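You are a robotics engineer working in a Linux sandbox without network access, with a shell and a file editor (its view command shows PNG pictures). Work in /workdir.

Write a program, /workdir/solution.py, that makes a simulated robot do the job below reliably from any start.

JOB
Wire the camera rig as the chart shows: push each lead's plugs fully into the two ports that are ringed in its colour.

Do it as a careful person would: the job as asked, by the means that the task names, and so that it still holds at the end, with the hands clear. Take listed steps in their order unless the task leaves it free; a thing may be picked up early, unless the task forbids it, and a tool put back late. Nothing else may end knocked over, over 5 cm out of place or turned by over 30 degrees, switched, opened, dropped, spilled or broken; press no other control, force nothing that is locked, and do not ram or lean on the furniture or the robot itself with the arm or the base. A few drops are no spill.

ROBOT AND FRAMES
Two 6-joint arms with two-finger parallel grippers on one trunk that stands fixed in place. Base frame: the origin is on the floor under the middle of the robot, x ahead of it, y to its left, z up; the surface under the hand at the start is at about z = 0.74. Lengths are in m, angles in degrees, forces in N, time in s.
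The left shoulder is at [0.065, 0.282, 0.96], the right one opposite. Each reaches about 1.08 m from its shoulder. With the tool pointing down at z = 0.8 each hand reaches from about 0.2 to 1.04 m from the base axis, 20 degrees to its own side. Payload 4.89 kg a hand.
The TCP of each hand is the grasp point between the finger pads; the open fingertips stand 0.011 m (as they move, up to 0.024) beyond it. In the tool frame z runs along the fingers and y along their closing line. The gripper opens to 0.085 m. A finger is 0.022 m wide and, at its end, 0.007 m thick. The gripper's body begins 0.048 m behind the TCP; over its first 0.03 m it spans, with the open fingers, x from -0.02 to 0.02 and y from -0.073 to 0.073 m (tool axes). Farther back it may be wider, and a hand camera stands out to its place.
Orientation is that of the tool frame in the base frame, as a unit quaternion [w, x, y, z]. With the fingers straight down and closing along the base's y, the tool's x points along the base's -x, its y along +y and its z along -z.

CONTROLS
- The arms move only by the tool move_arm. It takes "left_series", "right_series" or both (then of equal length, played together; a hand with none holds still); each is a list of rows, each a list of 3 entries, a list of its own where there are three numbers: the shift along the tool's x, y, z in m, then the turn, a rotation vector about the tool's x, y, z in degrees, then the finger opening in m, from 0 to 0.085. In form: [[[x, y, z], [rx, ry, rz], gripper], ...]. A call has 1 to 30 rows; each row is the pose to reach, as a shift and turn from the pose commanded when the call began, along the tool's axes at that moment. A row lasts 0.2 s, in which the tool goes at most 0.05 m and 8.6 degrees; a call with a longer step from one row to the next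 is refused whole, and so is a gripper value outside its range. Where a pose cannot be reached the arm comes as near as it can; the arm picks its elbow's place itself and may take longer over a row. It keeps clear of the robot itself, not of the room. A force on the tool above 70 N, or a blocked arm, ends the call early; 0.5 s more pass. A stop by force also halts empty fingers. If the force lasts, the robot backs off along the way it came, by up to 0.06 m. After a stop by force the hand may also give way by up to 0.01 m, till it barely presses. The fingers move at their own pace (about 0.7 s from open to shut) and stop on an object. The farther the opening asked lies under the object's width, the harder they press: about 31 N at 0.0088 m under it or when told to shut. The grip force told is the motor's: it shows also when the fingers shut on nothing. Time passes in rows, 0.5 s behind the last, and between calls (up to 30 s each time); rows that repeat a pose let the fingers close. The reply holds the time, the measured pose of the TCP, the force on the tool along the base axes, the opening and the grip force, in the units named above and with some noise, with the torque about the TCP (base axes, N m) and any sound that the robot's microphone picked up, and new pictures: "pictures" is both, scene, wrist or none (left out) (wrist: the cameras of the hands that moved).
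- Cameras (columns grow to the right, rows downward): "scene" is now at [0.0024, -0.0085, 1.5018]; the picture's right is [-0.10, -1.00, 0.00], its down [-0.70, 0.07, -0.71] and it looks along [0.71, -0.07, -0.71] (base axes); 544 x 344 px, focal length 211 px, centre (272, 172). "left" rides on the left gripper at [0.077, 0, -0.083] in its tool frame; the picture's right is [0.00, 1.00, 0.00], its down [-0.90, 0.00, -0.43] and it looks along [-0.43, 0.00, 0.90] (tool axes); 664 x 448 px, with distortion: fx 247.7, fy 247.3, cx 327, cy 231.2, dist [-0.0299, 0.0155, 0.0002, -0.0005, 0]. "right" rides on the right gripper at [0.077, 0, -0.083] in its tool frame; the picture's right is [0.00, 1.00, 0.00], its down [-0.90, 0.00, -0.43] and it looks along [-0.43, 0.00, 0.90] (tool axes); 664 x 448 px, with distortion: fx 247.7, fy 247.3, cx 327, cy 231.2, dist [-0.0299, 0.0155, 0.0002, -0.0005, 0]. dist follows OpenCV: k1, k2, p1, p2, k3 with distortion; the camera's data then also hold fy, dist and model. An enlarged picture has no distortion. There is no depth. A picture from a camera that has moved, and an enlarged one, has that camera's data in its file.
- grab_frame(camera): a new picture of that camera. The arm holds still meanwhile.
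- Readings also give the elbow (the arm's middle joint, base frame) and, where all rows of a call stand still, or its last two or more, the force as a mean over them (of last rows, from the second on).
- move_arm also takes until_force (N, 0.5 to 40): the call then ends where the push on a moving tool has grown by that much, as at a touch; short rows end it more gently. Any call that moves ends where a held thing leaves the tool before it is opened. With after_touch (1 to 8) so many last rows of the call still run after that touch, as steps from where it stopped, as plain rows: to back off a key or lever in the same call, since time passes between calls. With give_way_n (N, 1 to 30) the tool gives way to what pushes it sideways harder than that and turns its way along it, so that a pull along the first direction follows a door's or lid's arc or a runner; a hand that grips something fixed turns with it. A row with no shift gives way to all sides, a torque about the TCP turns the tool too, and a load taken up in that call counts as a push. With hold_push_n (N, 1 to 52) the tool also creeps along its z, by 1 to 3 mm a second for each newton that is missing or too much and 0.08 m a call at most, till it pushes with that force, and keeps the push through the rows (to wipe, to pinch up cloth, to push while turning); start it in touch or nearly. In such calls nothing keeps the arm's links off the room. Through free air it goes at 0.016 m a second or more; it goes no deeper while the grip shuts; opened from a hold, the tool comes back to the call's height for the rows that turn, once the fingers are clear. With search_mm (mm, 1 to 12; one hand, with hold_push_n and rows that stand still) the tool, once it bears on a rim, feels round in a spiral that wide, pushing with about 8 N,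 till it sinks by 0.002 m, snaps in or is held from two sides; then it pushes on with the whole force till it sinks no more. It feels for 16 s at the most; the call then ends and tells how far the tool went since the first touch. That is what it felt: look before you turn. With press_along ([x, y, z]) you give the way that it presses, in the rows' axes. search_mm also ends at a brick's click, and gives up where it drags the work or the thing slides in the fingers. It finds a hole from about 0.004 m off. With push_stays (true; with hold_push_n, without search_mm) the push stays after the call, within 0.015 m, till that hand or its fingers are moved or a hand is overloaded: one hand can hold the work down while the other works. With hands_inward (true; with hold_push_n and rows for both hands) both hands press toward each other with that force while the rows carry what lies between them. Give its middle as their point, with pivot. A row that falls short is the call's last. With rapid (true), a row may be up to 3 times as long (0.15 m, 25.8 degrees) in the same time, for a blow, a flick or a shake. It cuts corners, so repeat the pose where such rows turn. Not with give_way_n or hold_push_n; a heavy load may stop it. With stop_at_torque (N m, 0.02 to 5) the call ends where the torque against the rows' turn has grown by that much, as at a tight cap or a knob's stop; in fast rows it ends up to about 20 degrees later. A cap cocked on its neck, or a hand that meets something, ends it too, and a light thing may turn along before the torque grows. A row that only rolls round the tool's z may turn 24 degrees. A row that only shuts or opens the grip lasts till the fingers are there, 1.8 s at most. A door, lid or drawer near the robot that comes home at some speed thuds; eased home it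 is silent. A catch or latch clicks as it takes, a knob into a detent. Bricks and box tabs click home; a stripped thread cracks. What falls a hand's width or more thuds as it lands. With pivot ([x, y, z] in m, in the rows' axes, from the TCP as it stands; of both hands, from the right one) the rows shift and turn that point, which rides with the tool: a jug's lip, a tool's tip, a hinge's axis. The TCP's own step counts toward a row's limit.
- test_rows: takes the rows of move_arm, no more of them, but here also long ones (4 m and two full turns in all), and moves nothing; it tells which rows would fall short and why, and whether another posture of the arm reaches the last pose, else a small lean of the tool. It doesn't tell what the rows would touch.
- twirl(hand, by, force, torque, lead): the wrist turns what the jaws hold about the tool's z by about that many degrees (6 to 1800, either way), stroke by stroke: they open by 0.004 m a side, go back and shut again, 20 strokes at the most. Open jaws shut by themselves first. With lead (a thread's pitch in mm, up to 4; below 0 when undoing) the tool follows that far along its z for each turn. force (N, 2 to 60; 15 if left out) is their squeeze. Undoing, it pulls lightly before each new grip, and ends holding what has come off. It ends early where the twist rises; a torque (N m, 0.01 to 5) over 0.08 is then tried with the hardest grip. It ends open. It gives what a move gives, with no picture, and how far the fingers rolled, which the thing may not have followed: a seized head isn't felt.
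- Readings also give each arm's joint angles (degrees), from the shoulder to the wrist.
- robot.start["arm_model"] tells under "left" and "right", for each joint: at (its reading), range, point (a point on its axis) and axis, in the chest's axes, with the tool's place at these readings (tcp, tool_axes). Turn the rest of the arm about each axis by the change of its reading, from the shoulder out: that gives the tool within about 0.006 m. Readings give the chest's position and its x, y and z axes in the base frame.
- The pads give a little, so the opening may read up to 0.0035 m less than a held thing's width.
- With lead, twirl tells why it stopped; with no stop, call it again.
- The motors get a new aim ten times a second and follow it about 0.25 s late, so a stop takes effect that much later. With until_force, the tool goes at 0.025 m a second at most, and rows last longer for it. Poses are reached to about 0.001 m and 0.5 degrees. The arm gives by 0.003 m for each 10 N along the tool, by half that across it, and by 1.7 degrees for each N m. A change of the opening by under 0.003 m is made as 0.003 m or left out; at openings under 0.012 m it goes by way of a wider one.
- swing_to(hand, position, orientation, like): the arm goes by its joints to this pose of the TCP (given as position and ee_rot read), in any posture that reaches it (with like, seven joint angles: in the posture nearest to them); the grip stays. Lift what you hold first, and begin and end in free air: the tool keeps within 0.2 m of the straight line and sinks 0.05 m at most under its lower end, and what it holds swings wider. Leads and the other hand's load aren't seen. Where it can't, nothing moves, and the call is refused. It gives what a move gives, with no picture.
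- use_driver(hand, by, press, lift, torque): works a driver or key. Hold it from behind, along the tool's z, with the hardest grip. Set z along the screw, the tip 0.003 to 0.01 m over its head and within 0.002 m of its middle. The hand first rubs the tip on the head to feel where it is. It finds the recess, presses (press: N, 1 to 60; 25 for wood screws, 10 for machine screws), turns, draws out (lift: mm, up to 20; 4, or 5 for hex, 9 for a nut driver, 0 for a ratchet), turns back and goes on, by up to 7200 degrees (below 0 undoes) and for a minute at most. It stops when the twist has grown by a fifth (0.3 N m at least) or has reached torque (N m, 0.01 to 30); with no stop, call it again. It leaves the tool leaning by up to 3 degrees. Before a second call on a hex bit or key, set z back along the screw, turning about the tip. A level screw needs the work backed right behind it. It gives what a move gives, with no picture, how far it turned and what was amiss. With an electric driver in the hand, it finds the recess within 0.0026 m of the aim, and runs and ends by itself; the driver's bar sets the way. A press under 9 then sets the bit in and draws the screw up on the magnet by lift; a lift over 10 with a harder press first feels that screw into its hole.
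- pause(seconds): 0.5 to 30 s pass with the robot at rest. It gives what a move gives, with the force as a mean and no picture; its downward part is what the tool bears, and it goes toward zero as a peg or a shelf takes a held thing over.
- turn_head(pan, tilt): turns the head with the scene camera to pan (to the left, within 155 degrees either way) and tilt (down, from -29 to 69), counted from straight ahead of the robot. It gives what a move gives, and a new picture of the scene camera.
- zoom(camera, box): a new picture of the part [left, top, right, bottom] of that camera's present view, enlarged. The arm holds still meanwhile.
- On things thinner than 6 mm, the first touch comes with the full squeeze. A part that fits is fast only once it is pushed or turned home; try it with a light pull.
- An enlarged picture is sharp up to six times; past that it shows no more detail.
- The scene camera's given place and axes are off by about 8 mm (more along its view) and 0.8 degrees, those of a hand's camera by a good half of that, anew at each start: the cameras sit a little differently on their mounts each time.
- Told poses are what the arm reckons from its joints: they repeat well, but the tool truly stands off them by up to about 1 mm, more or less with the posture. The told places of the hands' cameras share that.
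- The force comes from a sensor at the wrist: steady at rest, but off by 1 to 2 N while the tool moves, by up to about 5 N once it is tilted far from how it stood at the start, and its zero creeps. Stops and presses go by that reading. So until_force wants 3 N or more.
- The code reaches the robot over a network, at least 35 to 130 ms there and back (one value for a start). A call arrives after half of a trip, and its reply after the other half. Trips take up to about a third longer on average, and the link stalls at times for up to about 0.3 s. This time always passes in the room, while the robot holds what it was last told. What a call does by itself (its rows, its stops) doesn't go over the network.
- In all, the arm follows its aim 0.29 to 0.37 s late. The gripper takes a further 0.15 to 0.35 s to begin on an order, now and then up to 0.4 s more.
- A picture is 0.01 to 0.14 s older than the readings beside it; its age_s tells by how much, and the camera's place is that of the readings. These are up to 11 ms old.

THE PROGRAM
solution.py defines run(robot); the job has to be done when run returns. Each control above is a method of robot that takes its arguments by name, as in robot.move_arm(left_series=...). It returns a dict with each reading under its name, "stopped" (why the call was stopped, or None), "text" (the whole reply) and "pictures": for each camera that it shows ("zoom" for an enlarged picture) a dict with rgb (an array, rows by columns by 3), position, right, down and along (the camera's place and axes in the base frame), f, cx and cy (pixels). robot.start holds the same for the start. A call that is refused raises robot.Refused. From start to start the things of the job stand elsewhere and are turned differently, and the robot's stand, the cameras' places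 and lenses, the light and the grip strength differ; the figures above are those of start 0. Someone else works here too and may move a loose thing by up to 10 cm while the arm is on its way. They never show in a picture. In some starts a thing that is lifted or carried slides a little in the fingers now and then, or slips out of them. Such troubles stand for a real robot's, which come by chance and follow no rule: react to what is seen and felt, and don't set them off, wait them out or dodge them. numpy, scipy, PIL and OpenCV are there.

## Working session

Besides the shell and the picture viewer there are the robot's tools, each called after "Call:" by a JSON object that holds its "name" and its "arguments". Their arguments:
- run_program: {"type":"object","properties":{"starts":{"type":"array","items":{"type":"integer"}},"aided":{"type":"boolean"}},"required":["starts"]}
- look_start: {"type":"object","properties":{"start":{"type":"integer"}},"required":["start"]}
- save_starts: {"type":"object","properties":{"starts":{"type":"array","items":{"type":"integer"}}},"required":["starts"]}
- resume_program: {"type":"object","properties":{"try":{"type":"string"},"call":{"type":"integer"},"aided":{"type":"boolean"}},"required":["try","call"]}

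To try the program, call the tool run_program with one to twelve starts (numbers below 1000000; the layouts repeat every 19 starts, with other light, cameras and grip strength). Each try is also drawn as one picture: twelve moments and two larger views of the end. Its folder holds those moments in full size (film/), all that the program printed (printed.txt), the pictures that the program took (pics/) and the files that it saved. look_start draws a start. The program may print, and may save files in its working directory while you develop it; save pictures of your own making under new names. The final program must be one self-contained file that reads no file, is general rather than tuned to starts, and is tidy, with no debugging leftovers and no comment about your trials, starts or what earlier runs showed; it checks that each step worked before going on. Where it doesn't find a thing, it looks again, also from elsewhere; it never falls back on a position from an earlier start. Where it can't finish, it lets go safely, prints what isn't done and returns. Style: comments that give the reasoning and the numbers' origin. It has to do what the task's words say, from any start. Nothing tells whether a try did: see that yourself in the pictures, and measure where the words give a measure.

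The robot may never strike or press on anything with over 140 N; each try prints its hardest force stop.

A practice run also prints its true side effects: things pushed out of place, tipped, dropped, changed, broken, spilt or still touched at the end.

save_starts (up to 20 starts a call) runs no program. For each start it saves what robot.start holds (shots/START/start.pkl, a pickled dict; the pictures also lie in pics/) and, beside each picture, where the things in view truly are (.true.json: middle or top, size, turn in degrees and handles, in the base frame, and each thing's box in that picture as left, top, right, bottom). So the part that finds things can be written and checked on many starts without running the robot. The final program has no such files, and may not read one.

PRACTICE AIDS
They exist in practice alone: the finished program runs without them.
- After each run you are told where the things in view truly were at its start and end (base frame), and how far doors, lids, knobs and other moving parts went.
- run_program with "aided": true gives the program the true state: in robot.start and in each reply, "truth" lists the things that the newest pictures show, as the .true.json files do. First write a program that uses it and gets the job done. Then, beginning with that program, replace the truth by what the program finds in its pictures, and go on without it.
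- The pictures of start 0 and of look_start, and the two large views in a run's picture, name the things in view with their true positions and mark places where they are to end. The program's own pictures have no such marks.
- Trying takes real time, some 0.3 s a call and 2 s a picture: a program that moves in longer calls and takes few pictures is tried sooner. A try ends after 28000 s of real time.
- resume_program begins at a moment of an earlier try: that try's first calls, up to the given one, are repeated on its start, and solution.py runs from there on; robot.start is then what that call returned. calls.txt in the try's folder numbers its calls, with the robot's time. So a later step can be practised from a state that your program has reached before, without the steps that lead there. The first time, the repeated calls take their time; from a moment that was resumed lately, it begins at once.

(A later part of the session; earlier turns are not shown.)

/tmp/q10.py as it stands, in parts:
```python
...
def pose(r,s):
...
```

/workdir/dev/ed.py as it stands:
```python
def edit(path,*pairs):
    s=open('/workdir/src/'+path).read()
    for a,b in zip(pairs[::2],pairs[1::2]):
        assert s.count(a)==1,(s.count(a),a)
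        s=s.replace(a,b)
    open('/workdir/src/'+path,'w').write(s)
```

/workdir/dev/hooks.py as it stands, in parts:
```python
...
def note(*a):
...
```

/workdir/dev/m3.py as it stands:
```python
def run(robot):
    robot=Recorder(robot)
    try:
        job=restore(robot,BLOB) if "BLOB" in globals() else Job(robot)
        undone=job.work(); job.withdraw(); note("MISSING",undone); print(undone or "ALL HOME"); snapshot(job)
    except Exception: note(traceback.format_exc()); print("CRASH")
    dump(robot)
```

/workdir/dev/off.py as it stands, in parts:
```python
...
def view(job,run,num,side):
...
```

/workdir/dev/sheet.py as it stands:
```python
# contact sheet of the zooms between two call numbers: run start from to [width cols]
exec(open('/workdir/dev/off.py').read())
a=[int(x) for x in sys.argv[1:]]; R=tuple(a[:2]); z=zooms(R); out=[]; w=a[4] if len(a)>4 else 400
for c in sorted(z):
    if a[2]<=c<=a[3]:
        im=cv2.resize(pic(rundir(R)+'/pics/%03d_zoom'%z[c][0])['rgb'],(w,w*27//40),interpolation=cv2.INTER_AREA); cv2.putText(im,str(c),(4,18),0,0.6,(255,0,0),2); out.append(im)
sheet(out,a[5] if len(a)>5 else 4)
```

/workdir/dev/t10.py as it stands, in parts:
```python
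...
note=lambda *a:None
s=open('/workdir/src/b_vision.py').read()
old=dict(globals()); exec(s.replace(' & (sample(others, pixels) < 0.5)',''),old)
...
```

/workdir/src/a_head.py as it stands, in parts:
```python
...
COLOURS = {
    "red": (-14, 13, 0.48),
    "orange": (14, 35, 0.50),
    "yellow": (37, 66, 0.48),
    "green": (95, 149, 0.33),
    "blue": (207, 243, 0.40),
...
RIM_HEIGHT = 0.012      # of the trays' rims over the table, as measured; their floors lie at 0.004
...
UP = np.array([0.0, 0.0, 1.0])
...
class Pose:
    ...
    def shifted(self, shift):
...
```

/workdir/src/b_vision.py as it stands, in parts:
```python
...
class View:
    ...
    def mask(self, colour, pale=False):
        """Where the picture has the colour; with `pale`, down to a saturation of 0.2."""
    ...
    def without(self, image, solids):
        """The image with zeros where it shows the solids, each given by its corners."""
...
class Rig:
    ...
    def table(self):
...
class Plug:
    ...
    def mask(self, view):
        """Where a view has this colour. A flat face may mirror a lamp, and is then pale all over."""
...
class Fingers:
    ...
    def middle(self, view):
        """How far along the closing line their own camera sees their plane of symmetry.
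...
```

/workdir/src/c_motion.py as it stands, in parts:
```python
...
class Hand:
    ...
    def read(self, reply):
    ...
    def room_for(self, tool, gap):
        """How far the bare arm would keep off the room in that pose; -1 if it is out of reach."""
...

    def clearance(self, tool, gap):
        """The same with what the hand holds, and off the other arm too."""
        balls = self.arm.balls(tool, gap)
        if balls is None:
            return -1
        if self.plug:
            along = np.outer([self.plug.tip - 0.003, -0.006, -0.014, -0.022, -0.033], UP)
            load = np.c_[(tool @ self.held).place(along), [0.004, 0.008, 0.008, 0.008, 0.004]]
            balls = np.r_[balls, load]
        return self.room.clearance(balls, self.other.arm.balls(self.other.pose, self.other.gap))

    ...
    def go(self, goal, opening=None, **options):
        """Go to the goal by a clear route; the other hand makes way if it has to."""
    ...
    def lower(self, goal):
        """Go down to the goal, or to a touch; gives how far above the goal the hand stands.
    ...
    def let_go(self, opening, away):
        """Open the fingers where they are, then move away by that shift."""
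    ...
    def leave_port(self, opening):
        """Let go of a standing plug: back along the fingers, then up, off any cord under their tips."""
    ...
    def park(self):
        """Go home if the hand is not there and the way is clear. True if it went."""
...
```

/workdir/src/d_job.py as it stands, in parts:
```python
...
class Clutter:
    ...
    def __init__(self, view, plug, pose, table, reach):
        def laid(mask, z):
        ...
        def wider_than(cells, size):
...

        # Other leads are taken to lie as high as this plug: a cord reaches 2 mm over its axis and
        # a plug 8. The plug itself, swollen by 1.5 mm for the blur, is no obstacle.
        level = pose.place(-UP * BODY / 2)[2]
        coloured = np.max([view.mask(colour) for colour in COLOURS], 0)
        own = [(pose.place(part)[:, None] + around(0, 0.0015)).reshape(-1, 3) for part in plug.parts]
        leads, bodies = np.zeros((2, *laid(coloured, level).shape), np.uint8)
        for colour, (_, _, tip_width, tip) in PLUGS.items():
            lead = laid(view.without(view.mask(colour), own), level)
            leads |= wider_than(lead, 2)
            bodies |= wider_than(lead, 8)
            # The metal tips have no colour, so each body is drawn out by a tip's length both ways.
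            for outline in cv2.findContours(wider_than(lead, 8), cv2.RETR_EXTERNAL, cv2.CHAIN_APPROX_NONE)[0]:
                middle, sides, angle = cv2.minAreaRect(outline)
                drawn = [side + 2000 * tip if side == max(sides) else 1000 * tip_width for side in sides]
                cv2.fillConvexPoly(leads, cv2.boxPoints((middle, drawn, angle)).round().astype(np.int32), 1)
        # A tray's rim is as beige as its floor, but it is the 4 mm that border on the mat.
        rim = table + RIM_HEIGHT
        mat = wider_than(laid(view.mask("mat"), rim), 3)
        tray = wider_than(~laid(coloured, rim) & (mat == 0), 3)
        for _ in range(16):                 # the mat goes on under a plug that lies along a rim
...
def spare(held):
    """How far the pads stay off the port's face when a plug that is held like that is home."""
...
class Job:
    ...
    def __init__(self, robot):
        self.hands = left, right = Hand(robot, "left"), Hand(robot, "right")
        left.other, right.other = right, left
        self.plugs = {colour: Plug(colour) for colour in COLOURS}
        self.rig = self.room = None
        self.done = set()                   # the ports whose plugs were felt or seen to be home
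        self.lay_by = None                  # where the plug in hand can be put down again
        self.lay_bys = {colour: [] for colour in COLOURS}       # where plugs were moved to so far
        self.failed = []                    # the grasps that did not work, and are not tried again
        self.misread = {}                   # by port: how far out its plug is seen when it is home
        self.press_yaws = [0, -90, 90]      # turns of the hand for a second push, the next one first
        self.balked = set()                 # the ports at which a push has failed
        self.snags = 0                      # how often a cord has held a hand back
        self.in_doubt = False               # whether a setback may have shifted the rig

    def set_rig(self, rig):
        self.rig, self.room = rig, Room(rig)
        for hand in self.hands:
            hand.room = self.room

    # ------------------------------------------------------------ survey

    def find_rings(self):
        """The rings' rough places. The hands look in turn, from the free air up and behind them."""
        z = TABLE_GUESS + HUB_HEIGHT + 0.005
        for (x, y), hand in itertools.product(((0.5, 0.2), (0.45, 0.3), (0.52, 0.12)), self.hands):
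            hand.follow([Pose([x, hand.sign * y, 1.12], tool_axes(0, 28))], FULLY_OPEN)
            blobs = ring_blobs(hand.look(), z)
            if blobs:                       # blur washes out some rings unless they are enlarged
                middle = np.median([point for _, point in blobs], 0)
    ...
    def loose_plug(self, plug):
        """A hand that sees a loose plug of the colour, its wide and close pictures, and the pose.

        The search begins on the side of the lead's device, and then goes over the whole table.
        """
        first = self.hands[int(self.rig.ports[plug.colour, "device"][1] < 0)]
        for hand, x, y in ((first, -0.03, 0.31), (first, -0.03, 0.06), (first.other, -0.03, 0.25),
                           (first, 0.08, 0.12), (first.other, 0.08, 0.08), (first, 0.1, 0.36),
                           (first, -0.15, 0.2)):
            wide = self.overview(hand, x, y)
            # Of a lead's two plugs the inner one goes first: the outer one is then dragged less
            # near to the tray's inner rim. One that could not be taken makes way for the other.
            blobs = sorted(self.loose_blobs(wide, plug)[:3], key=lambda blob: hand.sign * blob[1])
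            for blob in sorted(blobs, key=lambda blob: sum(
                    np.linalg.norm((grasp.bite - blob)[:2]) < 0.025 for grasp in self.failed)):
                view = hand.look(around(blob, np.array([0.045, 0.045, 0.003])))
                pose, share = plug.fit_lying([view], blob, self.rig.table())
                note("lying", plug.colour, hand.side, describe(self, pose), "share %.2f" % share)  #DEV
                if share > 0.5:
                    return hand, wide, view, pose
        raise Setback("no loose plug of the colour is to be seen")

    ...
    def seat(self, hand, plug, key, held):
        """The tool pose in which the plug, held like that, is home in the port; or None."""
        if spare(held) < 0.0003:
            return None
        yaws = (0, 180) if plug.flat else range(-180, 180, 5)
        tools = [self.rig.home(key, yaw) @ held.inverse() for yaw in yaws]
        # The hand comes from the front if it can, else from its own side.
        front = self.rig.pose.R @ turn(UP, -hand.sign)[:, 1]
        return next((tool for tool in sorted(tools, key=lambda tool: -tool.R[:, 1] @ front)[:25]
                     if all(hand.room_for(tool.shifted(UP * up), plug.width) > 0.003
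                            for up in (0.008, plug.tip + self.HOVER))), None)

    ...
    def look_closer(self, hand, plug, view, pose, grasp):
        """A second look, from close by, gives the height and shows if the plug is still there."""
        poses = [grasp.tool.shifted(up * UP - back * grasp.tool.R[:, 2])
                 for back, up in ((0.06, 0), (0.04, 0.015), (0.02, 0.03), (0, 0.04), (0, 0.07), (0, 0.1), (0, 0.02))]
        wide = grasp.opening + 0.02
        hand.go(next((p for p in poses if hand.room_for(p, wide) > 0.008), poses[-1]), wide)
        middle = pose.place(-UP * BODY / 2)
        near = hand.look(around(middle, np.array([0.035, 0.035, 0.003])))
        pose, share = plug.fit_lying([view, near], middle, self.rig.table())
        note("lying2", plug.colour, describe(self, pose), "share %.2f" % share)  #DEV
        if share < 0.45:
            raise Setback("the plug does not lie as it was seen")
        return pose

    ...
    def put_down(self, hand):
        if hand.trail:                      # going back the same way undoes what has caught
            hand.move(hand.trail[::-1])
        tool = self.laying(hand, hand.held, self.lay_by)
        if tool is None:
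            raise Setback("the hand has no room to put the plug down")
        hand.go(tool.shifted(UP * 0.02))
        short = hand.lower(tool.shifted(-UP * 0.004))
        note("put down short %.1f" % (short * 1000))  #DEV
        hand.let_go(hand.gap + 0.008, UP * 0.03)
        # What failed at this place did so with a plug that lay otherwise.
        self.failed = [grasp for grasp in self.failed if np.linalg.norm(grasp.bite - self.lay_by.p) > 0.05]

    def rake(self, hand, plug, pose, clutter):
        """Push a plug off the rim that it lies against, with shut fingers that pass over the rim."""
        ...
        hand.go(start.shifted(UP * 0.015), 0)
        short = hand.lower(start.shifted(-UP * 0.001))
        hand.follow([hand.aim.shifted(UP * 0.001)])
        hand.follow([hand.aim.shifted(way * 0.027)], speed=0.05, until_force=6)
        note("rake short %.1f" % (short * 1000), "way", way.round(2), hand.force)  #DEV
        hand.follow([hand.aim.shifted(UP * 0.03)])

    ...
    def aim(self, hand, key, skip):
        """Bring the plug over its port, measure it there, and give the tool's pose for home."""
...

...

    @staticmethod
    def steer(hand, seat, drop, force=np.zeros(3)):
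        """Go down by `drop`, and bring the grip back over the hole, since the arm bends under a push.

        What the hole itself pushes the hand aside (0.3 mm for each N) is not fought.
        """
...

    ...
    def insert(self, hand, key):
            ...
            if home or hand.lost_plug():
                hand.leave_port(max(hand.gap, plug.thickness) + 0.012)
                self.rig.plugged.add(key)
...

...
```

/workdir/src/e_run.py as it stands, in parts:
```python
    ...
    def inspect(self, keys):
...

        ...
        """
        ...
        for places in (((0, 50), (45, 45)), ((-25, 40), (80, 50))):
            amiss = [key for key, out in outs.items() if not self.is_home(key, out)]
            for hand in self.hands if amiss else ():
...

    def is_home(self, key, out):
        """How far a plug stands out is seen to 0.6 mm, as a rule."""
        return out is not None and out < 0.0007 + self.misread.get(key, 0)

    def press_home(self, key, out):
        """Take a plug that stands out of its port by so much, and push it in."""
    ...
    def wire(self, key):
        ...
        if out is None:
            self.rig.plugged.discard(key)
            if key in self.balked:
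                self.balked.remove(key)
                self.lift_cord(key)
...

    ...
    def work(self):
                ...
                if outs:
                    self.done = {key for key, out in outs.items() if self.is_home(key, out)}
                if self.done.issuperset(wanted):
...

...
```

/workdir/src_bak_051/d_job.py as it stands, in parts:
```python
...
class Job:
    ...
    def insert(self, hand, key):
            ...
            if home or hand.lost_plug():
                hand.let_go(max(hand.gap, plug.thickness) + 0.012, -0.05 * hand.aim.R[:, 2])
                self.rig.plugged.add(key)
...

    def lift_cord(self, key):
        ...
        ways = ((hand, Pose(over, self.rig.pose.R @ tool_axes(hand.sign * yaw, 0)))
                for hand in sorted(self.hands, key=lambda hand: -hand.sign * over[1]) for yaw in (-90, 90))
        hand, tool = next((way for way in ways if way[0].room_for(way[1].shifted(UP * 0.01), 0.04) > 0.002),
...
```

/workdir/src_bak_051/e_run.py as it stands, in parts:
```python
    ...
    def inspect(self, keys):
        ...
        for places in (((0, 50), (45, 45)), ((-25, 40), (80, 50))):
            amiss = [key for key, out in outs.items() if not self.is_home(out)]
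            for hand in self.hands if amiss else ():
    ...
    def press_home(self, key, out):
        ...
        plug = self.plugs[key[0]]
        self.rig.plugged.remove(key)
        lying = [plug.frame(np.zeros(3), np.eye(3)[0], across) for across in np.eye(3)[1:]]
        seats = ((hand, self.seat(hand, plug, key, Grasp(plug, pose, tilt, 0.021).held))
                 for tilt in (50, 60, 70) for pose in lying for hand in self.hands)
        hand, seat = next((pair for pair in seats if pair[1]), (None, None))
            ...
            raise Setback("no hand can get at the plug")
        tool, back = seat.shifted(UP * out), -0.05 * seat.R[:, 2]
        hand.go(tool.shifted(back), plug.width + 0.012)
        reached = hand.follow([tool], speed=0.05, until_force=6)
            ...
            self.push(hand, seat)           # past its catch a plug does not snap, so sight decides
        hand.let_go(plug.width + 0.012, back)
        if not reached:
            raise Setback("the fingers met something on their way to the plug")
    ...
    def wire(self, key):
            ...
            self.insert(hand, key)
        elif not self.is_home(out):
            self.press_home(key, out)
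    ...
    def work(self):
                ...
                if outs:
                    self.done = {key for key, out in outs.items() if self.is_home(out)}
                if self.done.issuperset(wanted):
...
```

```bash
cd /workdir; python3 dev/calls.py 058_start2073 596 600 200;python3 dev/calls.py 058_start2073 612 614 200; python3 dev/calls.py 058_start2073 628 630 200; python3 dev/calls.py 058_start2073 746 757 200; grep "standing ('green', 'hub')" runs/057_start2073/log.txt | cut -c1-80;  grep "standing ('purple', 'hub')" runs/058_start2073/log.txt | cut -c1-80; python3 dev/sheet.py 58 2073 586 595 660 2
```

```text
596 952.8 right 14 [0.828, -0.0593, 0.9542] FL [-0.4, 0.1, -0.4] FR [-0.1, -0.1, -0.2] gap 0.03 
597 959.0 right 17 [0.8286, -0.0594, 0.8302] FL [-0.3, 0.2, -0.2] FR [-0.5, 1.0, 2.3] gap 0.03 ["stopped in row 17 (right hand): the force on the tool changed by as much as was asked; the commanded pose now lies on the row's line, as far along as the tool got"]
598 959.9 right 1 [0.8287, -0.0595, 0.8303] FL [-0.6, 0.1, -0.4] FR [-0.3, 0.7, 2.1] gap 0.03 
599 961.2 right 3 [0.8284, -0.0595, 0.8801] FL [-0.4, 0.2, -0.7] FR [-0.1, 0.1, -0.3] gap 0.03 
600 962.5 right 3 [0.8284, -0.0585, 0.93] FL [-0.8, -0.2, -0.6] FR [-0.3, 0.2, 0.3] gap 0.03 
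612 982.5 right 9 [0.8286, -0.0605, 0.954] FL [-0.6, 0.2, -0.2] FR [-0.7, 0.1, 0.4] gap 0.03 
613 987.9 right 17 [0.8283, -0.0601, 0.8475] FL [-0.4, -0.2, -0.2] FR [-0.4, 0.5, 2.4] gap 0.03 ["stopped in row 14 (right hand): the force on the tool changed by as much as was asked; the commanded pose now lies on the row's line, as far along as the tool got"]
614 988.8 right 1 [0.8283, -0.0601, 0.8476] FL [-0.5, 0.0, -0.3] FR [-0.4, 0.2, 1.7] gap 0.03 
628 1015.3 right 20 [0.8286, -0.0591, 0.9541] FL [-0.7, 0.2, -0.2] FR [-0.3, 0.1, 0.2] gap 0.03 
629 1020.9 right 17 [0.8288, -0.0588, 0.8427] FL [-0.5, 0.1, -0.2] FR [-0.3, 0.0, 1.1] gap 0.03 ["stopped in row 14 (right hand): the force on the tool changed by as much as was asked; the commanded pose now lies on the row's line, as far along as the tool got"]
630 1021.8 right 1 [0.8287, -0.0589, 0.8431] FL [-0.3, 0.0, -0.1] FR [-0.5, 0.0, 0.7] gap 0.03 
746 1258.5 right 9 [0.49, -0.2139, 1.0295] FL [-0.2, 0.2, -0.2] FR [0.0, -0.9, 0.8] gap 0.0852 
747 1262.6 left 17 [0.7361, 0.1111, 0.9425] FL [-0.3, 0.8, -0.2] FR [-0.7, -1.5, 1.4] gap 0.0296 
748 1268.9 left 17 [0.736, 0.1105, 0.8123] FL [0.1, 0.8, 0.0] FR [-0.6, -1.3, 1.0] gap 0.0296 
749 1270.2 left 1 [0.7361, 0.1105, 0.8125] FL [0.1, 0.8, 0.1] FR [-0.3, -1.3, 1.1] gap 0.012 
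750 1271.5 left 3 [0.7361, 0.1105, 0.8125] FL [1.1, 0.8, 8.1] FR [-0.8, -1.4, 0.8] gap 0.012 
751 1272.8 left 3 [0.7362, 0.1107, 0.8123] FL [-1.0, -0.4, 15.3] FR [-0.5, -1.3, 1.3] gap 0.012 
752 1274.1 left 3 [0.7361, 0.1106, 0.8122] FL [-1.1, 2.3, 23.1] FR [-0.5, -1.4, 1.3] gap 0.012 
753 1275.3 left 3 [0.7364, 0.1106, 0.8121] FL [-1.9, 0.3, 29.3] FR [-0.5, -1.2, 1.3] gap 0.012 
754 1276.6 left 3 [0.736, 0.1107, 0.8121] FL [-0.1, 1.1, 36.0] FR [-0.8, -1.4, 0.7] gap 0.012 
755 1277.9 left 3 [0.7361, 0.1107, 0.8122] FL [0.2, 0.7, 0.4] FR [-0.8, -1.2, 1.0] gap 0.012 
756 1279.2 left 1 [0.7361, 0.1107, 0.8122] FL [-0.6, 0.8, 0.2] FR [-0.6, -1.1, 1.2] gap 0.0296 
757 1280.5 left 3 [0.7354, 0.1108, 0.8625] FL [0.0, 0.6, -0.2] FR [-0.5, -1.1, 1.6] gap 0.0296 
 887.6 #565 standing ('green', 'hub') out 0.9 share 3.07 of 4
 911.5 #575 standing ('green', 'hub') out 0.8 share 5.01 of 8
 947.0 #595 standing ('green', 'hub') out 0.8 share 3.08 of 4
 970.4 #605 standing ('green', 'hub') out 0.7 share 4.90 of 8
 987.8 #615 standing ('green', 'hub') out 0.9 share 3.00 of 4
1008.2 #625 standing ('green', 'hub') out 0.7 share 5.17 of 8
1043.1 #647 standing ('green', 'hub') out 0.2 share 3.10 of 4
1134.2 #699 standing ('green', 'hub') out 0.2 share 3.06 of 4
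1245.1 #756 standing ('green', 'hub') out 0.3 share 3.16 of 4
1363.8 #819 standing ('green', 'hub') out 0.3 share 3.11 of 4
1474.7 #876 standing ('green', 'hub') out 0.3 share 3.40 of 4
 887.1 #565 standing ('purple', 'hub') out 0.9 share 2.73 of 4
 909.9 #575 standing ('purple', 'hub') out 0.9 share 5.02 of 8
1043.9 #642 standing ('purple', 'hub') out -0.3 share 2.10 of 4
1190.1 #714 standing ('purple', 'hub') out 0.4 share 2.36 of 4
1334.3 #787 standing ('purple', 'hub') out -0.2 share 2.33 of 4
```

View /workdir/dev/m1.png

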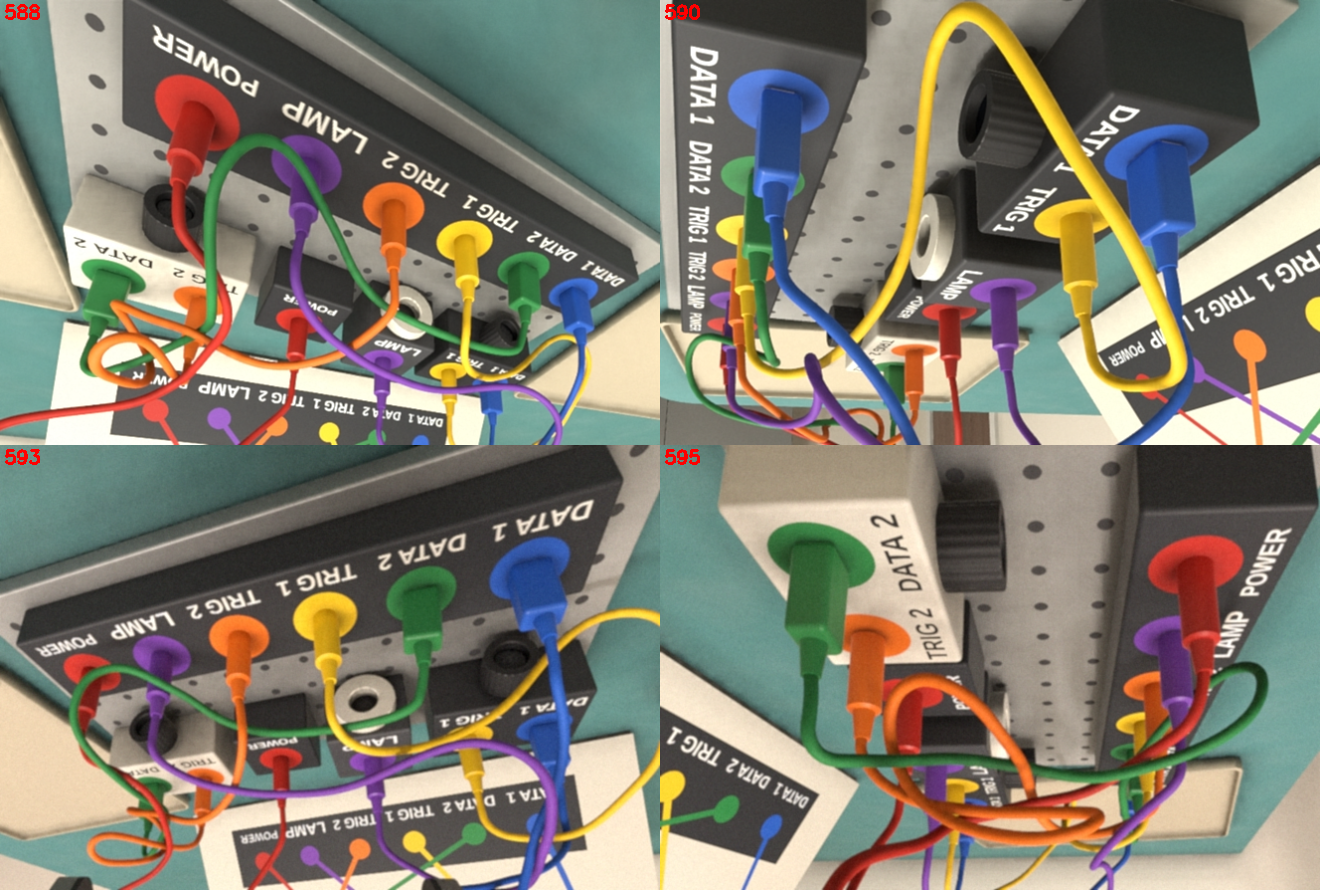

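```bash
cd /workdir; cp src_bak_051/e_run.py src_bak_051/d_job.py src/; cat > /tmp/e1.py <<'EOF'
import sys; sys.path.insert(0,'/workdir/dev')
from ed import edit
edit('e_run.py',
'''            amiss = [key for key, out in outs.items() if not self.is_home(out)]''',
'''            amiss = [key for key, out in outs.items() if not self.is_home(key, out)]''',
'''    @staticmethod
    def is_home(out):
        """How far a plug stands out is seen to 0.6 mm at worst."""
        return out is not None and out < 0.0007
''','''    def is_home(self, key, out):
        """A plug's height is seen to 0.6 mm as a rule and to 1.2 mm at worst. In between it gets
        one more push, and no more, since reaching in among the cords may tug at other plugs."""
        return out is not None and out < (0.0012 if key in self.pressed else 0.0007)
''',
'''        self.rig.plugged.remove(key)
        lying''','''        self.pressed.add(key)
        self.rig.plugged.remove(key)
        # At a device the hand comes steeply, to stay over the hub's cords.
        tilts = (50, 60, 70) if key[1] == "hub" else (70, 60, 50)
        lying''',
'''                 for tilt in (50, 60, 70) for pose in lying for hand in self.hands)''',
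'''                 for tilt in tilts for pose in lying for hand in self.nearer_first(key))''',
'''        hand.let_go(plug.width + 0.012, back)
''','''        hand.leave_port(plug.width + 0.012)
''',
'''        tool, back = seat.shifted(UP * out), -0.05 * seat.R[:, 2]
        hand.go(tool.shifted(back), plug.width + 0.012)''',
'''        tool = seat.shifted(UP * out)
        hand.other.park()
        hand.go(tool.shifted(-0.05 * tool.R[:, 2]), plug.width + 0.012)''',
'''            self.rig.plugged.discard(key)
''','''            self.rig.plugged.discard(key)
            self.pressed.discard(key)
''',
'''        elif not self.is_home(out):''','''        elif key not in self.pressed or not self.is_home(key, out):''',
'''if self.is_home(out)}''','''if self.is_home(key, out)}''')
edit('d_job.py','''        self.balked = set() ''','''        self.pressed = set()                # the ports whose plugs were taken again for a push
        self.balked = set() ''',
'''                hand.let_go(max(hand.gap, plug.thickness) + 0.012, -0.05 * hand.aim.R[:, 2])''',
'''                hand.leave_port(max(hand.gap, plug.thickness) + 0.012)''',
'''    # ------------------------------------------------------------ survey
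''','''    def nearer_first(self, key):
        """The hands, beginning with the one on the port's side of the rig."""
        return sorted(self.hands, key=lambda hand: -hand.sign * self.rig.ports[key][1])

    # ------------------------------------------------------------ survey
''',
'''        first = self.hands[int(self.rig.ports[plug.colour, "device"][1] < 0)]''',
'''        first = self.nearer_first((plug.colour, "device"))[0]''',
'''for hand in sorted(self.hands, key=lambda hand: -hand.sign * over[1]) for yaw in (-90, 90))''',
'''for hand in self.nearer_first(key) for yaw in (-90, 90))''')
EOF
python3 /tmp/e1.py; python3 build.py dev/m3.py 052_start2073 555
```

```text
(no output)
```

Call:
{"name": "resume_program", "arguments": {"try": "052_start2073", "call": 555}}

```text
start 2073: the program ran to its end; ended at 1053 s after 96 calls; force stops 0; side effects: none; picture: runs/059_start2073/film.png
truly, at the start (base frame, m): blue lead middle [0.81, 0.463, 0.746]; blue plug middle [0.692, 0.475, 0.75], turned -86.0 degrees; blue plug middle [0.694, 0.435, 0.75], turned -86.0 degrees; yellow lead middle [0.816, 0.381, 0.746]; yellow plug middle [0.695, 0.393, 0.75], turned -86.0 degrees; yellow plug middle [0.698, 0.353, 0.75], turned -86.0 degrees; purple lead middle [0.822, 0.3, 0.746]; purple plug middle [0.703, 0.311, 0.75], turned -86.0 degrees; purple plug middle [0.706, 0.271, 0.75], turned -86.0 degrees; red lead middle [0.823, -0.2, 0.746]; red plug middle [0.705, -0.18, 0.75], turned -90.0 degrees; red plug middle [0.705, -0.22, 0.75], turned -90.0 degrees; orange lead middle [0.823, -0.282, 0.746]; orange plug middle [0.703, -0.262, 0.75], turned -90.0 degrees; orange plug middle [0.703, -0.302, 0.75], turned -90.0 degrees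; green lead middle [0.822, -0.364, 0.746]
truly, at the end (base frame, m): blue lead middle [0.804, 0.124, 0.89]; blue plug middle [0.742, 0.155, 0.795], turned -98.0 degrees; blue plug middle [0.858, 0.166, 0.807], turned -96.0 degrees; yellow lead middle [0.8, 0.149, 0.829]; yellow plug middle [0.731, 0.068, 0.792], turned -164.0 degrees; yellow plug middle [0.853, 0.123, 0.804], turned -95.0 degrees; purple lead middle [0.783, 0.077, 0.864]; purple plug middle [0.72, -0.02, 0.794], turned -165.0 degrees; purple plug middle [0.845, 0.063, 0.812], turned -94.0 degrees; red lead middle [0.796, -0.06, 0.875]; red plug middle [0.837, 0.0, 0.8], turned -99.0 degrees; red plug middle [0.714, -0.063, 0.794], turned -26.0 degrees; orange lead middle [0.777, -0.05, 0.851]; orange plug middle [0.829, -0.06, 0.805], turned -101.0 degrees; orange plug middle [0.725, 0.024, 0.792], turned -37.0 degrees; green lead middle [0.749, -0.013, 0.831]
ALL HOME
```

```bash
cd /workdir; grep -v "register\|^  0\|  feel\|find" runs/059_start2073/log.txt | grep -v "standing.*out -" | grep -v "standing.*out 0.[0-4]" | cut -c1-150 | sed -n 1,150p
```

```text
 887.4 #565 standing ('purple', 'hub') out 0.9 share 2.63 of 4
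 887.4 #565 standing ('orange', 'device') out 0.6 share 2.04 of 4
 887.4 #565 standing ('green', 'hub') out 0.9 share 3.04 of 4
 911.5 #575 standing ('purple', 'hub') out 0.9 share 4.75 of 8
 911.5 #575 standing ('green', 'hub') out 0.8 share 4.80 of 8
 929.7 #585 standing ('green', 'hub') out 0.9 share 3.24 of 4
 950.3 #595 standing ('green', 'hub') out 0.8 share 4.90 of 8
 960.8 #599   push left 1.2 off [-0.07 -0.44] F [0. 0. 0.] turn 0.09 
 962.1 #600   push left 1.1 off [-0.3  -0.12] F [-1.3 -1.2  6.7] turn 0.43 
 963.4 #601   push left 0.5 off [-0.17 -0.  ] F [-1.9  0.7 12.6] turn 0.50 
 964.6 #602   push left 0.3 off [-0.22  0.31] F [-3.2  1.7 20.4] turn 0.69 
 965.9 #603   push left 0.1 off [-0.24  0.49] F [-1.6  1.9 27.9] turn 0.74 
 967.2 #604   push left 0.0 off [-0.09  0.4 ] F [-2.2  2.  33.2] turn 0.53 
 968.5 #605   push left -1.1 off [-0.06  0.61] F [-3.3  0.3 39.3] turn 0.49 
 973.8 #609 DONE ('green', 'hub')
 988.4 #618 standing ('purple', 'hub') out 1.0 share 2.80 of 4
1008.9 #628 standing ('purple', 'hub') out 1.0 share 5.07 of 8
1017.6 #631   push left 1.2 off [0.08 0.76] F [0. 0. 0.] turn 0.32 
1018.9 #632   push left 1.2 off [0.07 0.57] F [0.3 2.1 6.6] turn 0.37 
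1020.1 #633   push left 0.1 off [0.04 0.56] F [-0.4  1.1 13. ] turn 0.65 
1021.4 #634   push left 0.0 off [0.43 0.51] F [-0.7 -0.1 19.9] turn 0.69 
1022.7 #635   push left -0.1 off [0.54 0.53] F [ 0.3  1.5 26.7] turn 0.60 
1024.0 #636   push left -3.0 off [0.56 0.56] F [-0.3  2.  28.2] turn 0.22 
1029.2 #640 DONE ('purple', 'hub')
1046.7 #650 standing ('orange', 'hub') out 0.6 share 3.53 of 4
1046.7 #650 standing ('orange', 'device') out 0.6 share 2.18 of 4
1052.8 #651 MISSING []
```

```bash
cd /workdir; python3 build.py final; wc solution.py; awk 'length>108 {print FNR": "length": "$0}' solution.py; python3 -m pyflakes solution.py 2>&1 | head; sed -n '/^def ring_middle/,/^# -.* the plugs/p' solution.py
```

```text
 1786 12090 94913 solution.py
227: 114:             vivid = (sat > (0.2 if pale else saturation)) & (sat * value > (0.06 if colour in COLOURS else 0.025))
460: 112:                 self.pose, most = turned.shifted([cell[0] / 1000 - 0.15, cell[1] / 1000 - 0.15, 0]), total.max()
1072: 110:             for outline in cv2.findContours(wider_than(lead, 8), cv2.RETR_EXTERNAL, cv2.CHAIN_APPROX_NONE)[0]:
1279: 116:         return all(hand.room_for(grasp.tool.shifted(UP * up), grasp.opening) > 0.003 for up in (0.005, 0.016, 0.03))
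1291: 114:         rated.sort(key=lambda r: r[0] / 0.0001 + abs(r[1].tilt - 50) / 10 + abs(spare(r[1].held) - 0.005) / 0.003)
1342: 117:                  for back, up in ((0.06, 0), (0.04, 0.015), (0.02, 0.03), (0, 0.04), (0, 0.07), (0, 0.1), (0, 0.02))]
1396: 120:             if tool.R[2, 2] < -0.3 and min(hand.room_for(tool.shifted(UP * up), 0.025) for up in (0.005, 0.03)) > 0.003:
1405: 118:         patch = np.array([(0, y, z) for y in np.arange(-0.024, 0.025, 0.002) for z in np.arange(-0.035, 0.02, 0.002)])
1450: 113:         beside = np.array([(out, along) for out in np.arange(0.007, 0.018, 0.001) for along in (-0.01, 0, 0.01)])
1457: 116:         if middle[2] > self.rig.table() + RIM_HEIGHT + 0.003 or hand.room_for(start.shifted(UP * 0.005), 0) < 0.003:
python3.13: No module named pyflakes
def ring_middle(view, colour, guess, reach):
    """The pixel at the middle of the ring within `reach` of `guess`; None if it does not show."""
    scores, grid = ring_likeness(view, colour, guess, reach)
    if scores.max() < 0.3:
        return None
    middle = grid[np.unravel_index(scores.argmax(), scores.shape)]
    pixel, scale = view.project(middle), view.pixels_per_m(middle)
    rim = view.project(middle + circle(RING_RADIUS, 40)) - pixel
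    along = unit(np.roll(rim, -1, 0) - np.roll(rim, 1, 0))
    normals = along[:, ::-1] * [1, -1]
    normals *= np.sign(np.sum(normals * rim))
    seen, found = view.edges(view.mask(colour), pixel + rim, normals, max(2, 0.0025 * scale))
    # Shift and size are fitted to the rim; what plugs and cords hide of it is weighed out. The
    # size has to be free, since blur and colour cast swell or shrink a ring by about 1 %.
    terms = np.c_[normals, np.sum(normals * rim, 1)][found]
    offsets = np.sum(normals * (seen - pixel - rim), 1)[found]
    noise, step = max(0.25, 0.00012 * scale), np.zeros(3)
    for slack in (8, 4, 2, 1, 1, 1):
        weights = 1 / (1 + ((offsets - terms @ step) / (noise * slack)) ** 2)
        step = np.linalg.solve((terms.T * weights) @ terms + np.diag([1e-6, 1e-6, (noise / 0.01) ** 2]),
                               (terms.T * weights) @ offsets)
    return pixel + step[:2] if np.sum(np.abs(offsets - terms @ step) < 2 * noise) >= 22 else None


class Rig:
    """Where the rig stands, where its ports are on it, and in which of them a plug may stand."""

    # Told tool poses are off by a few tenths of a mm with the posture, so each view is allowed a
    # nudge of its own. The cameras' mounting errors are those that the task names.
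    NUDGE = np.r_[[0.0004] * 3, np.radians([0.05] * 3)]
    MOUNT = np.r_[[0.005] * 3, np.radians([0.6] * 3)]
    SIGHT = 0.0001      # how well a ring's middle is seen

    def __init__(self, rings):
        self.plugged = set()
        self.set_rings(rings)

    def set_rings(self, rings):
        hub = np.array([rings[colour, "hub"] for colour in COLOURS])
        along = np.linalg.svd(hub[:, :2] - hub[:, :2].mean(0))[2][0]
        self.pose = Pose(hub.mean(0), turn(UP, heading(along * np.sign(along[1])) - 90))
        self.ports = {key: self.pose.local(point) for key, point in rings.items()}

    def port(self, key):
        return self.pose.place(self.ports[key])

    def home(self, key, yaw=0):
        """The pose of a plug that is home in the port, turned by `yaw` about its axis."""
        return Pose(self.port(key), self.pose.R @ turn(UP, yaw) @ TOOL_DOWN)

    def rings(self):
        return self.pose.place(list(self.ports.values()))

    def table(self):
        return self.pose.p[2] - HUB_HEIGHT

    def sightings(self, view, reach):
        """The numbers of the rings that a view shows, their pixels, and a pixel's weight."""
        rings = self.rings()
        pixels = [ring_middle(view, key[0], ring, reach) if view.shows(view.project(ring)) else None
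                  for key, ring in zip(self.ports, rings)]
        numbers = np.array([n for n, pixel in enumerate(pixels) if pixel is not None], int)
        weights = view.pose.local(rings[numbers])[:, 2:] / (view.f * self.SIGHT)
        return numbers, np.reshape([pixels[n] for n in numbers], (-1, 2)), weights

    @staticmethod
    def adjust(views, sightings, unpack, count):
        """Fit `count` unknowns of spread 1, which `unpack` turns into rings and camera poses."""
        def misfit(x, shares):
            rings, poses = unpack(x)
            errors = np.concatenate([
                (view.project(rings[numbers], pose) - pixels) * weights
                for view, pose, (numbers, pixels, weights) in zip(views, poses, sightings)])
            return np.r_[x, (errors * shares).ravel()]

        x, shares = np.zeros(count), 0.1
        for slack in (10, 3, 3):            # false sightings lose their weight from round to round
            x = least_squares(misfit, x, args=(shares,), method="lm").x
            errors = np.linalg.norm(misfit(x, 1)[count:].reshape(-1, 2), axis=1)
            shares = 1 / np.sqrt(1 + (errors[:, None] / slack) ** 2)
        return x, errors < 4

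    def calibrate(self, views):
        """Fit the rings and each camera's mounting error to views from several sides."""
        cameras = sorted({view.camera for view in views})
        for reach in (0.04, 0.005):
            sightings = [self.sightings(view, reach) for view in views]
            start = self.rings()
            first_nudge = start.size + 6 * len(cameras)

            def mounts(x):
                return dict(zip(cameras, x[start.size:first_nudge].reshape(-1, 6) * self.MOUNT))

            def unpack(x):
                mount, nudges = mounts(x), x[first_nudge:].reshape(-1, 6) * self.NUDGE
                return start + x[:start.size].reshape(-1, 3) * 0.03, [
                    view.told @ Pose.of(mount[view.camera] + nudge) for view, nudge in zip(views, nudges)]

            x, good = self.adjust(views, sightings, unpack, first_nudge + 6 * len(views))
            rings, poses = unpack(x)
            self.set_rings(dict(zip(self.ports, rings)))
            for view, pose in zip(views, poses):
                view.pose = pose
        counts = np.bincount(np.concatenate([s[0] for s in sightings])[good], minlength=len(self.ports))
        if counts.min() < 3 or good.mean() < 0.85 or np.abs(x[first_nudge:]).max() > 4.5:
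            raise Setback("the views of the rings do not agree")
        return {camera: Pose.of(mount) for camera, mount in mounts(x).items()}

    def register(self, views):
        """Fit the rig's place, and a nudge for each view, to the rings. True if they fit."""
        sightings = [self.sightings(view, 0.015) for view in views]
        local = np.array(list(self.ports.values()))
        if len({number for numbers, _, _ in sightings for number in numbers}) < 2:
            return False

        def stand(x):
            return self.pose @ Pose.of([x[0] * 0.01, x[1] * 0.01, 0, 0, 0, x[2] * 0.05])

        def unpack(x):
            nudges = x[3:].reshape(-1, 6) * self.NUDGE
            return stand(x).place(local), [v.pose @ Pose.of(nudge) for v, nudge in zip(views, nudges)]

        x, good = self.adjust(views, sightings, unpack, 3 + 6 * len(views))
        if good.sum() < 2 or good.mean() < 0.6 or np.abs(x[3:]).max() > 5:
            return False
        for view, pose in zip(views, unpack(x)[1]):
            view.pose = pose
        self.pose = stand(x)
        return True

    def find(self, view):
        """Find the rig, though it be 0.15 m off and turned by 40 degrees. True if it shows.

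        Each shift and turn is tried, for the one at which the most rings look like rings.
        """
        rings, before, most = self.rings(), self.pose, 0
        likeness = [ring_likeness(view, key[0], ring, 0.3)[0] for key, ring in zip(self.ports, rings)]
        for angle in range(-40, 41):
            turned = Pose(before.p, turn(UP, angle) @ before.R)
            corners = np.round((turned.place(before.local(rings)) - rings + 0.15) * 1000).astype(int)
            total = sum(scores[i:i + 300, j:j + 300] for scores, (i, j, _) in zip(likeness, corners))
            if total.max() > most:
                cell = np.unravel_index(total.argmax(), total.shape)
                self.pose, most = turned.shifted([cell[0] / 1000 - 0.15, cell[1] / 1000 - 0.15, 0]), total.max()
        if most > 2.5 and self.register([view]):
            return True
        self.pose = before
        return False


# ---------------------------------------------------------------- the plugs
```

```bash
cd /workdir; cat > /tmp/e1.py <<'EOF'
import sys; sys.path.insert(0,'/workdir/dev')
from ed import edit
edit('b_vision.py' if 'vivid = ' in open('/workdir/src/b_vision.py').read() else 'a_head.py',
'''            vivid = (sat > (0.2 if pale else saturation)) & (sat * value > (0.06 if colour in COLOURS else 0.025))
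''','''            colourful = sat * value > (0.06 if colour in COLOURS else 0.025)
            vivid = colourful & (sat > (0.2 if pale else saturation))
''')
edit('b_vision.py',
'''                self.pose, most = turned.shifted([cell[0] / 1000 - 0.15, cell[1] / 1000 - 0.15, 0]), total.max()
''','''                self.pose, most = turned.shifted([*np.divide(cell, 1000) - 0.15, 0]), total.max()
''')
edit('d_job.py',
'''            lead = laid(view.without(view.mask(colour), own), level)
            leads |= wider_than(lead, 2)
            bodies |= wider_than(lead, 8)
''','''            lead = laid(view.without(view.mask(colour), own), level)
            thick = wider_than(lead, 8)
            leads |= wider_than(lead, 2)
            bodies |= thick
''',
'''cv2.findContours(wider_than(lead, 8), cv2''','''cv2.findContours(thick, cv2''',
'''        return all(hand.room_for(grasp.tool.shifted(UP * up), grasp.opening) > 0.003 for up in (0.005, 0.016, 0.03))''',
'''        return hand.room_over(grasp.tool, grasp.opening, 0.005, 0.016, 0.03)''',
'''        rated.sort(key=lambda r: r[0] / 0.0001 + abs(r[1].tilt - 50) / 10 + abs(spare(r[1].held) - 0.005) / 0.003)''',
'''        rated.sort(key=lambda r: r[0] / 0.0001 + abs(r[1].tilt - 50) / 10
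                   + abs(spare(r[1].held) - 0.005) / 0.003)''',
'''        poses = [grasp.tool.shifted(up * UP - back * grasp.tool.R[:, 2])
                 for back, up in ((0.06, 0), (0.04, 0.015), (0.02, 0.03), (0, 0.04), (0, 0.07), (0, 0.1), (0, 0.02))]''',
'''        offsets = ((0.06, 0), (0.04, 0.015), (0.02, 0.03), (0, 0.04), (0, 0.07), (0, 0.1), (0, 0.02))
        poses = [grasp.tool.shifted(up * UP - back * grasp.tool.R[:, 2]) for back, up in offsets]''',
'''            if tool.R[2, 2] < -0.3 and min(hand.room_for(tool.shifted(UP * up), 0.025) for up in (0.005, 0.03)) > 0.003:''',
'''            if tool.R[2, 2] < -0.3 and hand.room_over(tool, 0.025, 0.005, 0.03):''',
'''        patch = np.array([(0, y, z) for y in np.arange(-0.024, 0.025, 0.002) for z in np.arange(-0.035, 0.02, 0.002)])''',
'''        patch = np.mgrid[0:1, -24:25:2, -35:20:2].reshape(3, -1).T / 1000     # a plug and the fingers''',
'''        beside = np.array([(out, along) for out in np.arange(0.007, 0.018, 0.001) for along in (-0.01, 0, 0.01)])''',
'''        beside = np.mgrid[7:18, -10:11:10].reshape(2, -1).T / 1000            # outward, and along''',
'''        if middle[2] > self.rig.table() + RIM_HEIGHT + 0.003 or hand.room_for(start.shifted(UP * 0.005), 0) < 0.003:''',
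'''        if middle[2] > self.rig.table() + RIM_HEIGHT + 0.003 or not hand.room_over(start, 0, 0.005):''',
'''                     if all(hand.room_for(tool.shifted(UP * up), plug.width) > 0.003
                            for up in (0.008, plug.tip + self.HOVER))), None)''',
'''                     if hand.room_over(tool, plug.width, 0.008, plug.tip + self.HOVER)), None)''')
edit('c_motion.py','''    def clearance(self, tool, gap):
        """The same with what the hand holds, and off the other arm too."""''',
'''    def room_over(self, tool, gap, *heights):
        """Whether it would keep 3 mm off at each of these heights over the pose."""
        return all(self.room_for(tool.shifted(UP * height), gap) > 0.003 for height in heights)

    def clearance(self, tool, gap):
        """How far the arm and what it holds would keep off the room and the other arm."""''')
EOF
python3 /tmp/e1.py; python3 build.py final; awk 'length>108 {print FNR": "length": "$0}' solution.py; python3 - <<'EOF'
import ast,re,collections,numpy as np
s=open('/workdir/solution.py').read(); t=ast.parse(s)
words=collections.Counter(re.findall(r'[A-Za-z_]\w*',s))
for n in ast.walk(t):
    if isinstance(n,(ast.FunctionDef,ast.ClassDef)) and words[n.name]<2: print('unused',n.name)
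    if isinstance(n,ast.Name) and isinstance(n.ctx,ast.Store) and words[n.id]<2: print('unused',n.id,n.lineno)
    if isinstance(n,ast.Attribute) and isinstance(n.ctx,ast.Store) and not any(isinstance(m,ast.Attribute) and m.attr==n.attr and isinstance(m.ctx,ast.Load) for m in ast.walk(t)): print('attr never read',n.attr,n.lineno)
for f in ast.walk(t):
    if isinstance(f,ast.FunctionDef):
        loads={n.id for n in ast.walk(f) if isinstance(n,ast.Name) and isinstance(n.ctx,ast.Load)}
        for n in ast.walk(f):
            if isinstance(n,ast.Name) and isinstance(n.ctx,ast.Store) and n.id not in loads and n.id!='_': print('local unused',f.name,n.id)
        for a in f.args.args:
            if a.arg not in loads and a.arg!='self': print('arg unused',f.name,a.arg)
a=np.array([(0, y, z) for y in np.arange(-0.024, 0.025, 0.002) for z in np.arange(-0.035, 0.02, 0.002)]); b=np.mgrid[0:1, -24:25:2, -35:20:2].reshape(3, -1).T / 1000; print(a.shape,b.shape,np.abs(a-b).max())
a=np.array([(out, along) for out in np.arange(0.007, 0.018, 0.001) for along in (-0.01, 0, 0.01)]); b=np.mgrid[7:18, -10:11:10].reshape(2, -1).T / 1000; print(a.shape,b.shape)
print([*np.divide((3,4), 1000) - 0.15, 0])
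EOF
grep -n -i "trial\|start [0-9]\|run 0\|debug\|DEV\b" solution.py
```

```text
unused __matmul__
local unused put_down short
local unused rake short
(700, 3) (700, 3) 4.5102810375396984e-17
(33, 2) (33, 2)
[np.float64(-0.147), np.float64(-0.146), 0]
1459:        # Shut, the fingers are 14 mm thick; they start 2 mm off the plug, and touch the rim first.
```

```bash
cd /workdir; cat > /tmp/e1.py <<'EOF'
import sys; sys.path.insert(0,'/workdir/dev')
from ed import edit
edit('d_job.py',
'''        short = hand.lower(tool.shifted(-UP * 0.004))
        note("put down short %.1f" % (short * 1000))  #DEV''','''        hand.lower(tool.shifted(-UP * 0.004))
        note("put down short %.1f" % ((hand.pose.p[2] - tool.p[2] + 0.004) * 1000))  #DEV''',
'''        short = hand.lower(start.shifted(-UP * 0.001))
''','''        hand.lower(start.shifted(-UP * 0.001))
''','''note("rake short %.1f" % (short * 1000), "way"''','''note("rake", "way"''')
EOF
python3 /tmp/e1.py; python3 build.py dev/m3.py; cp -r src src_bak_059
```

```text
(no output)
```

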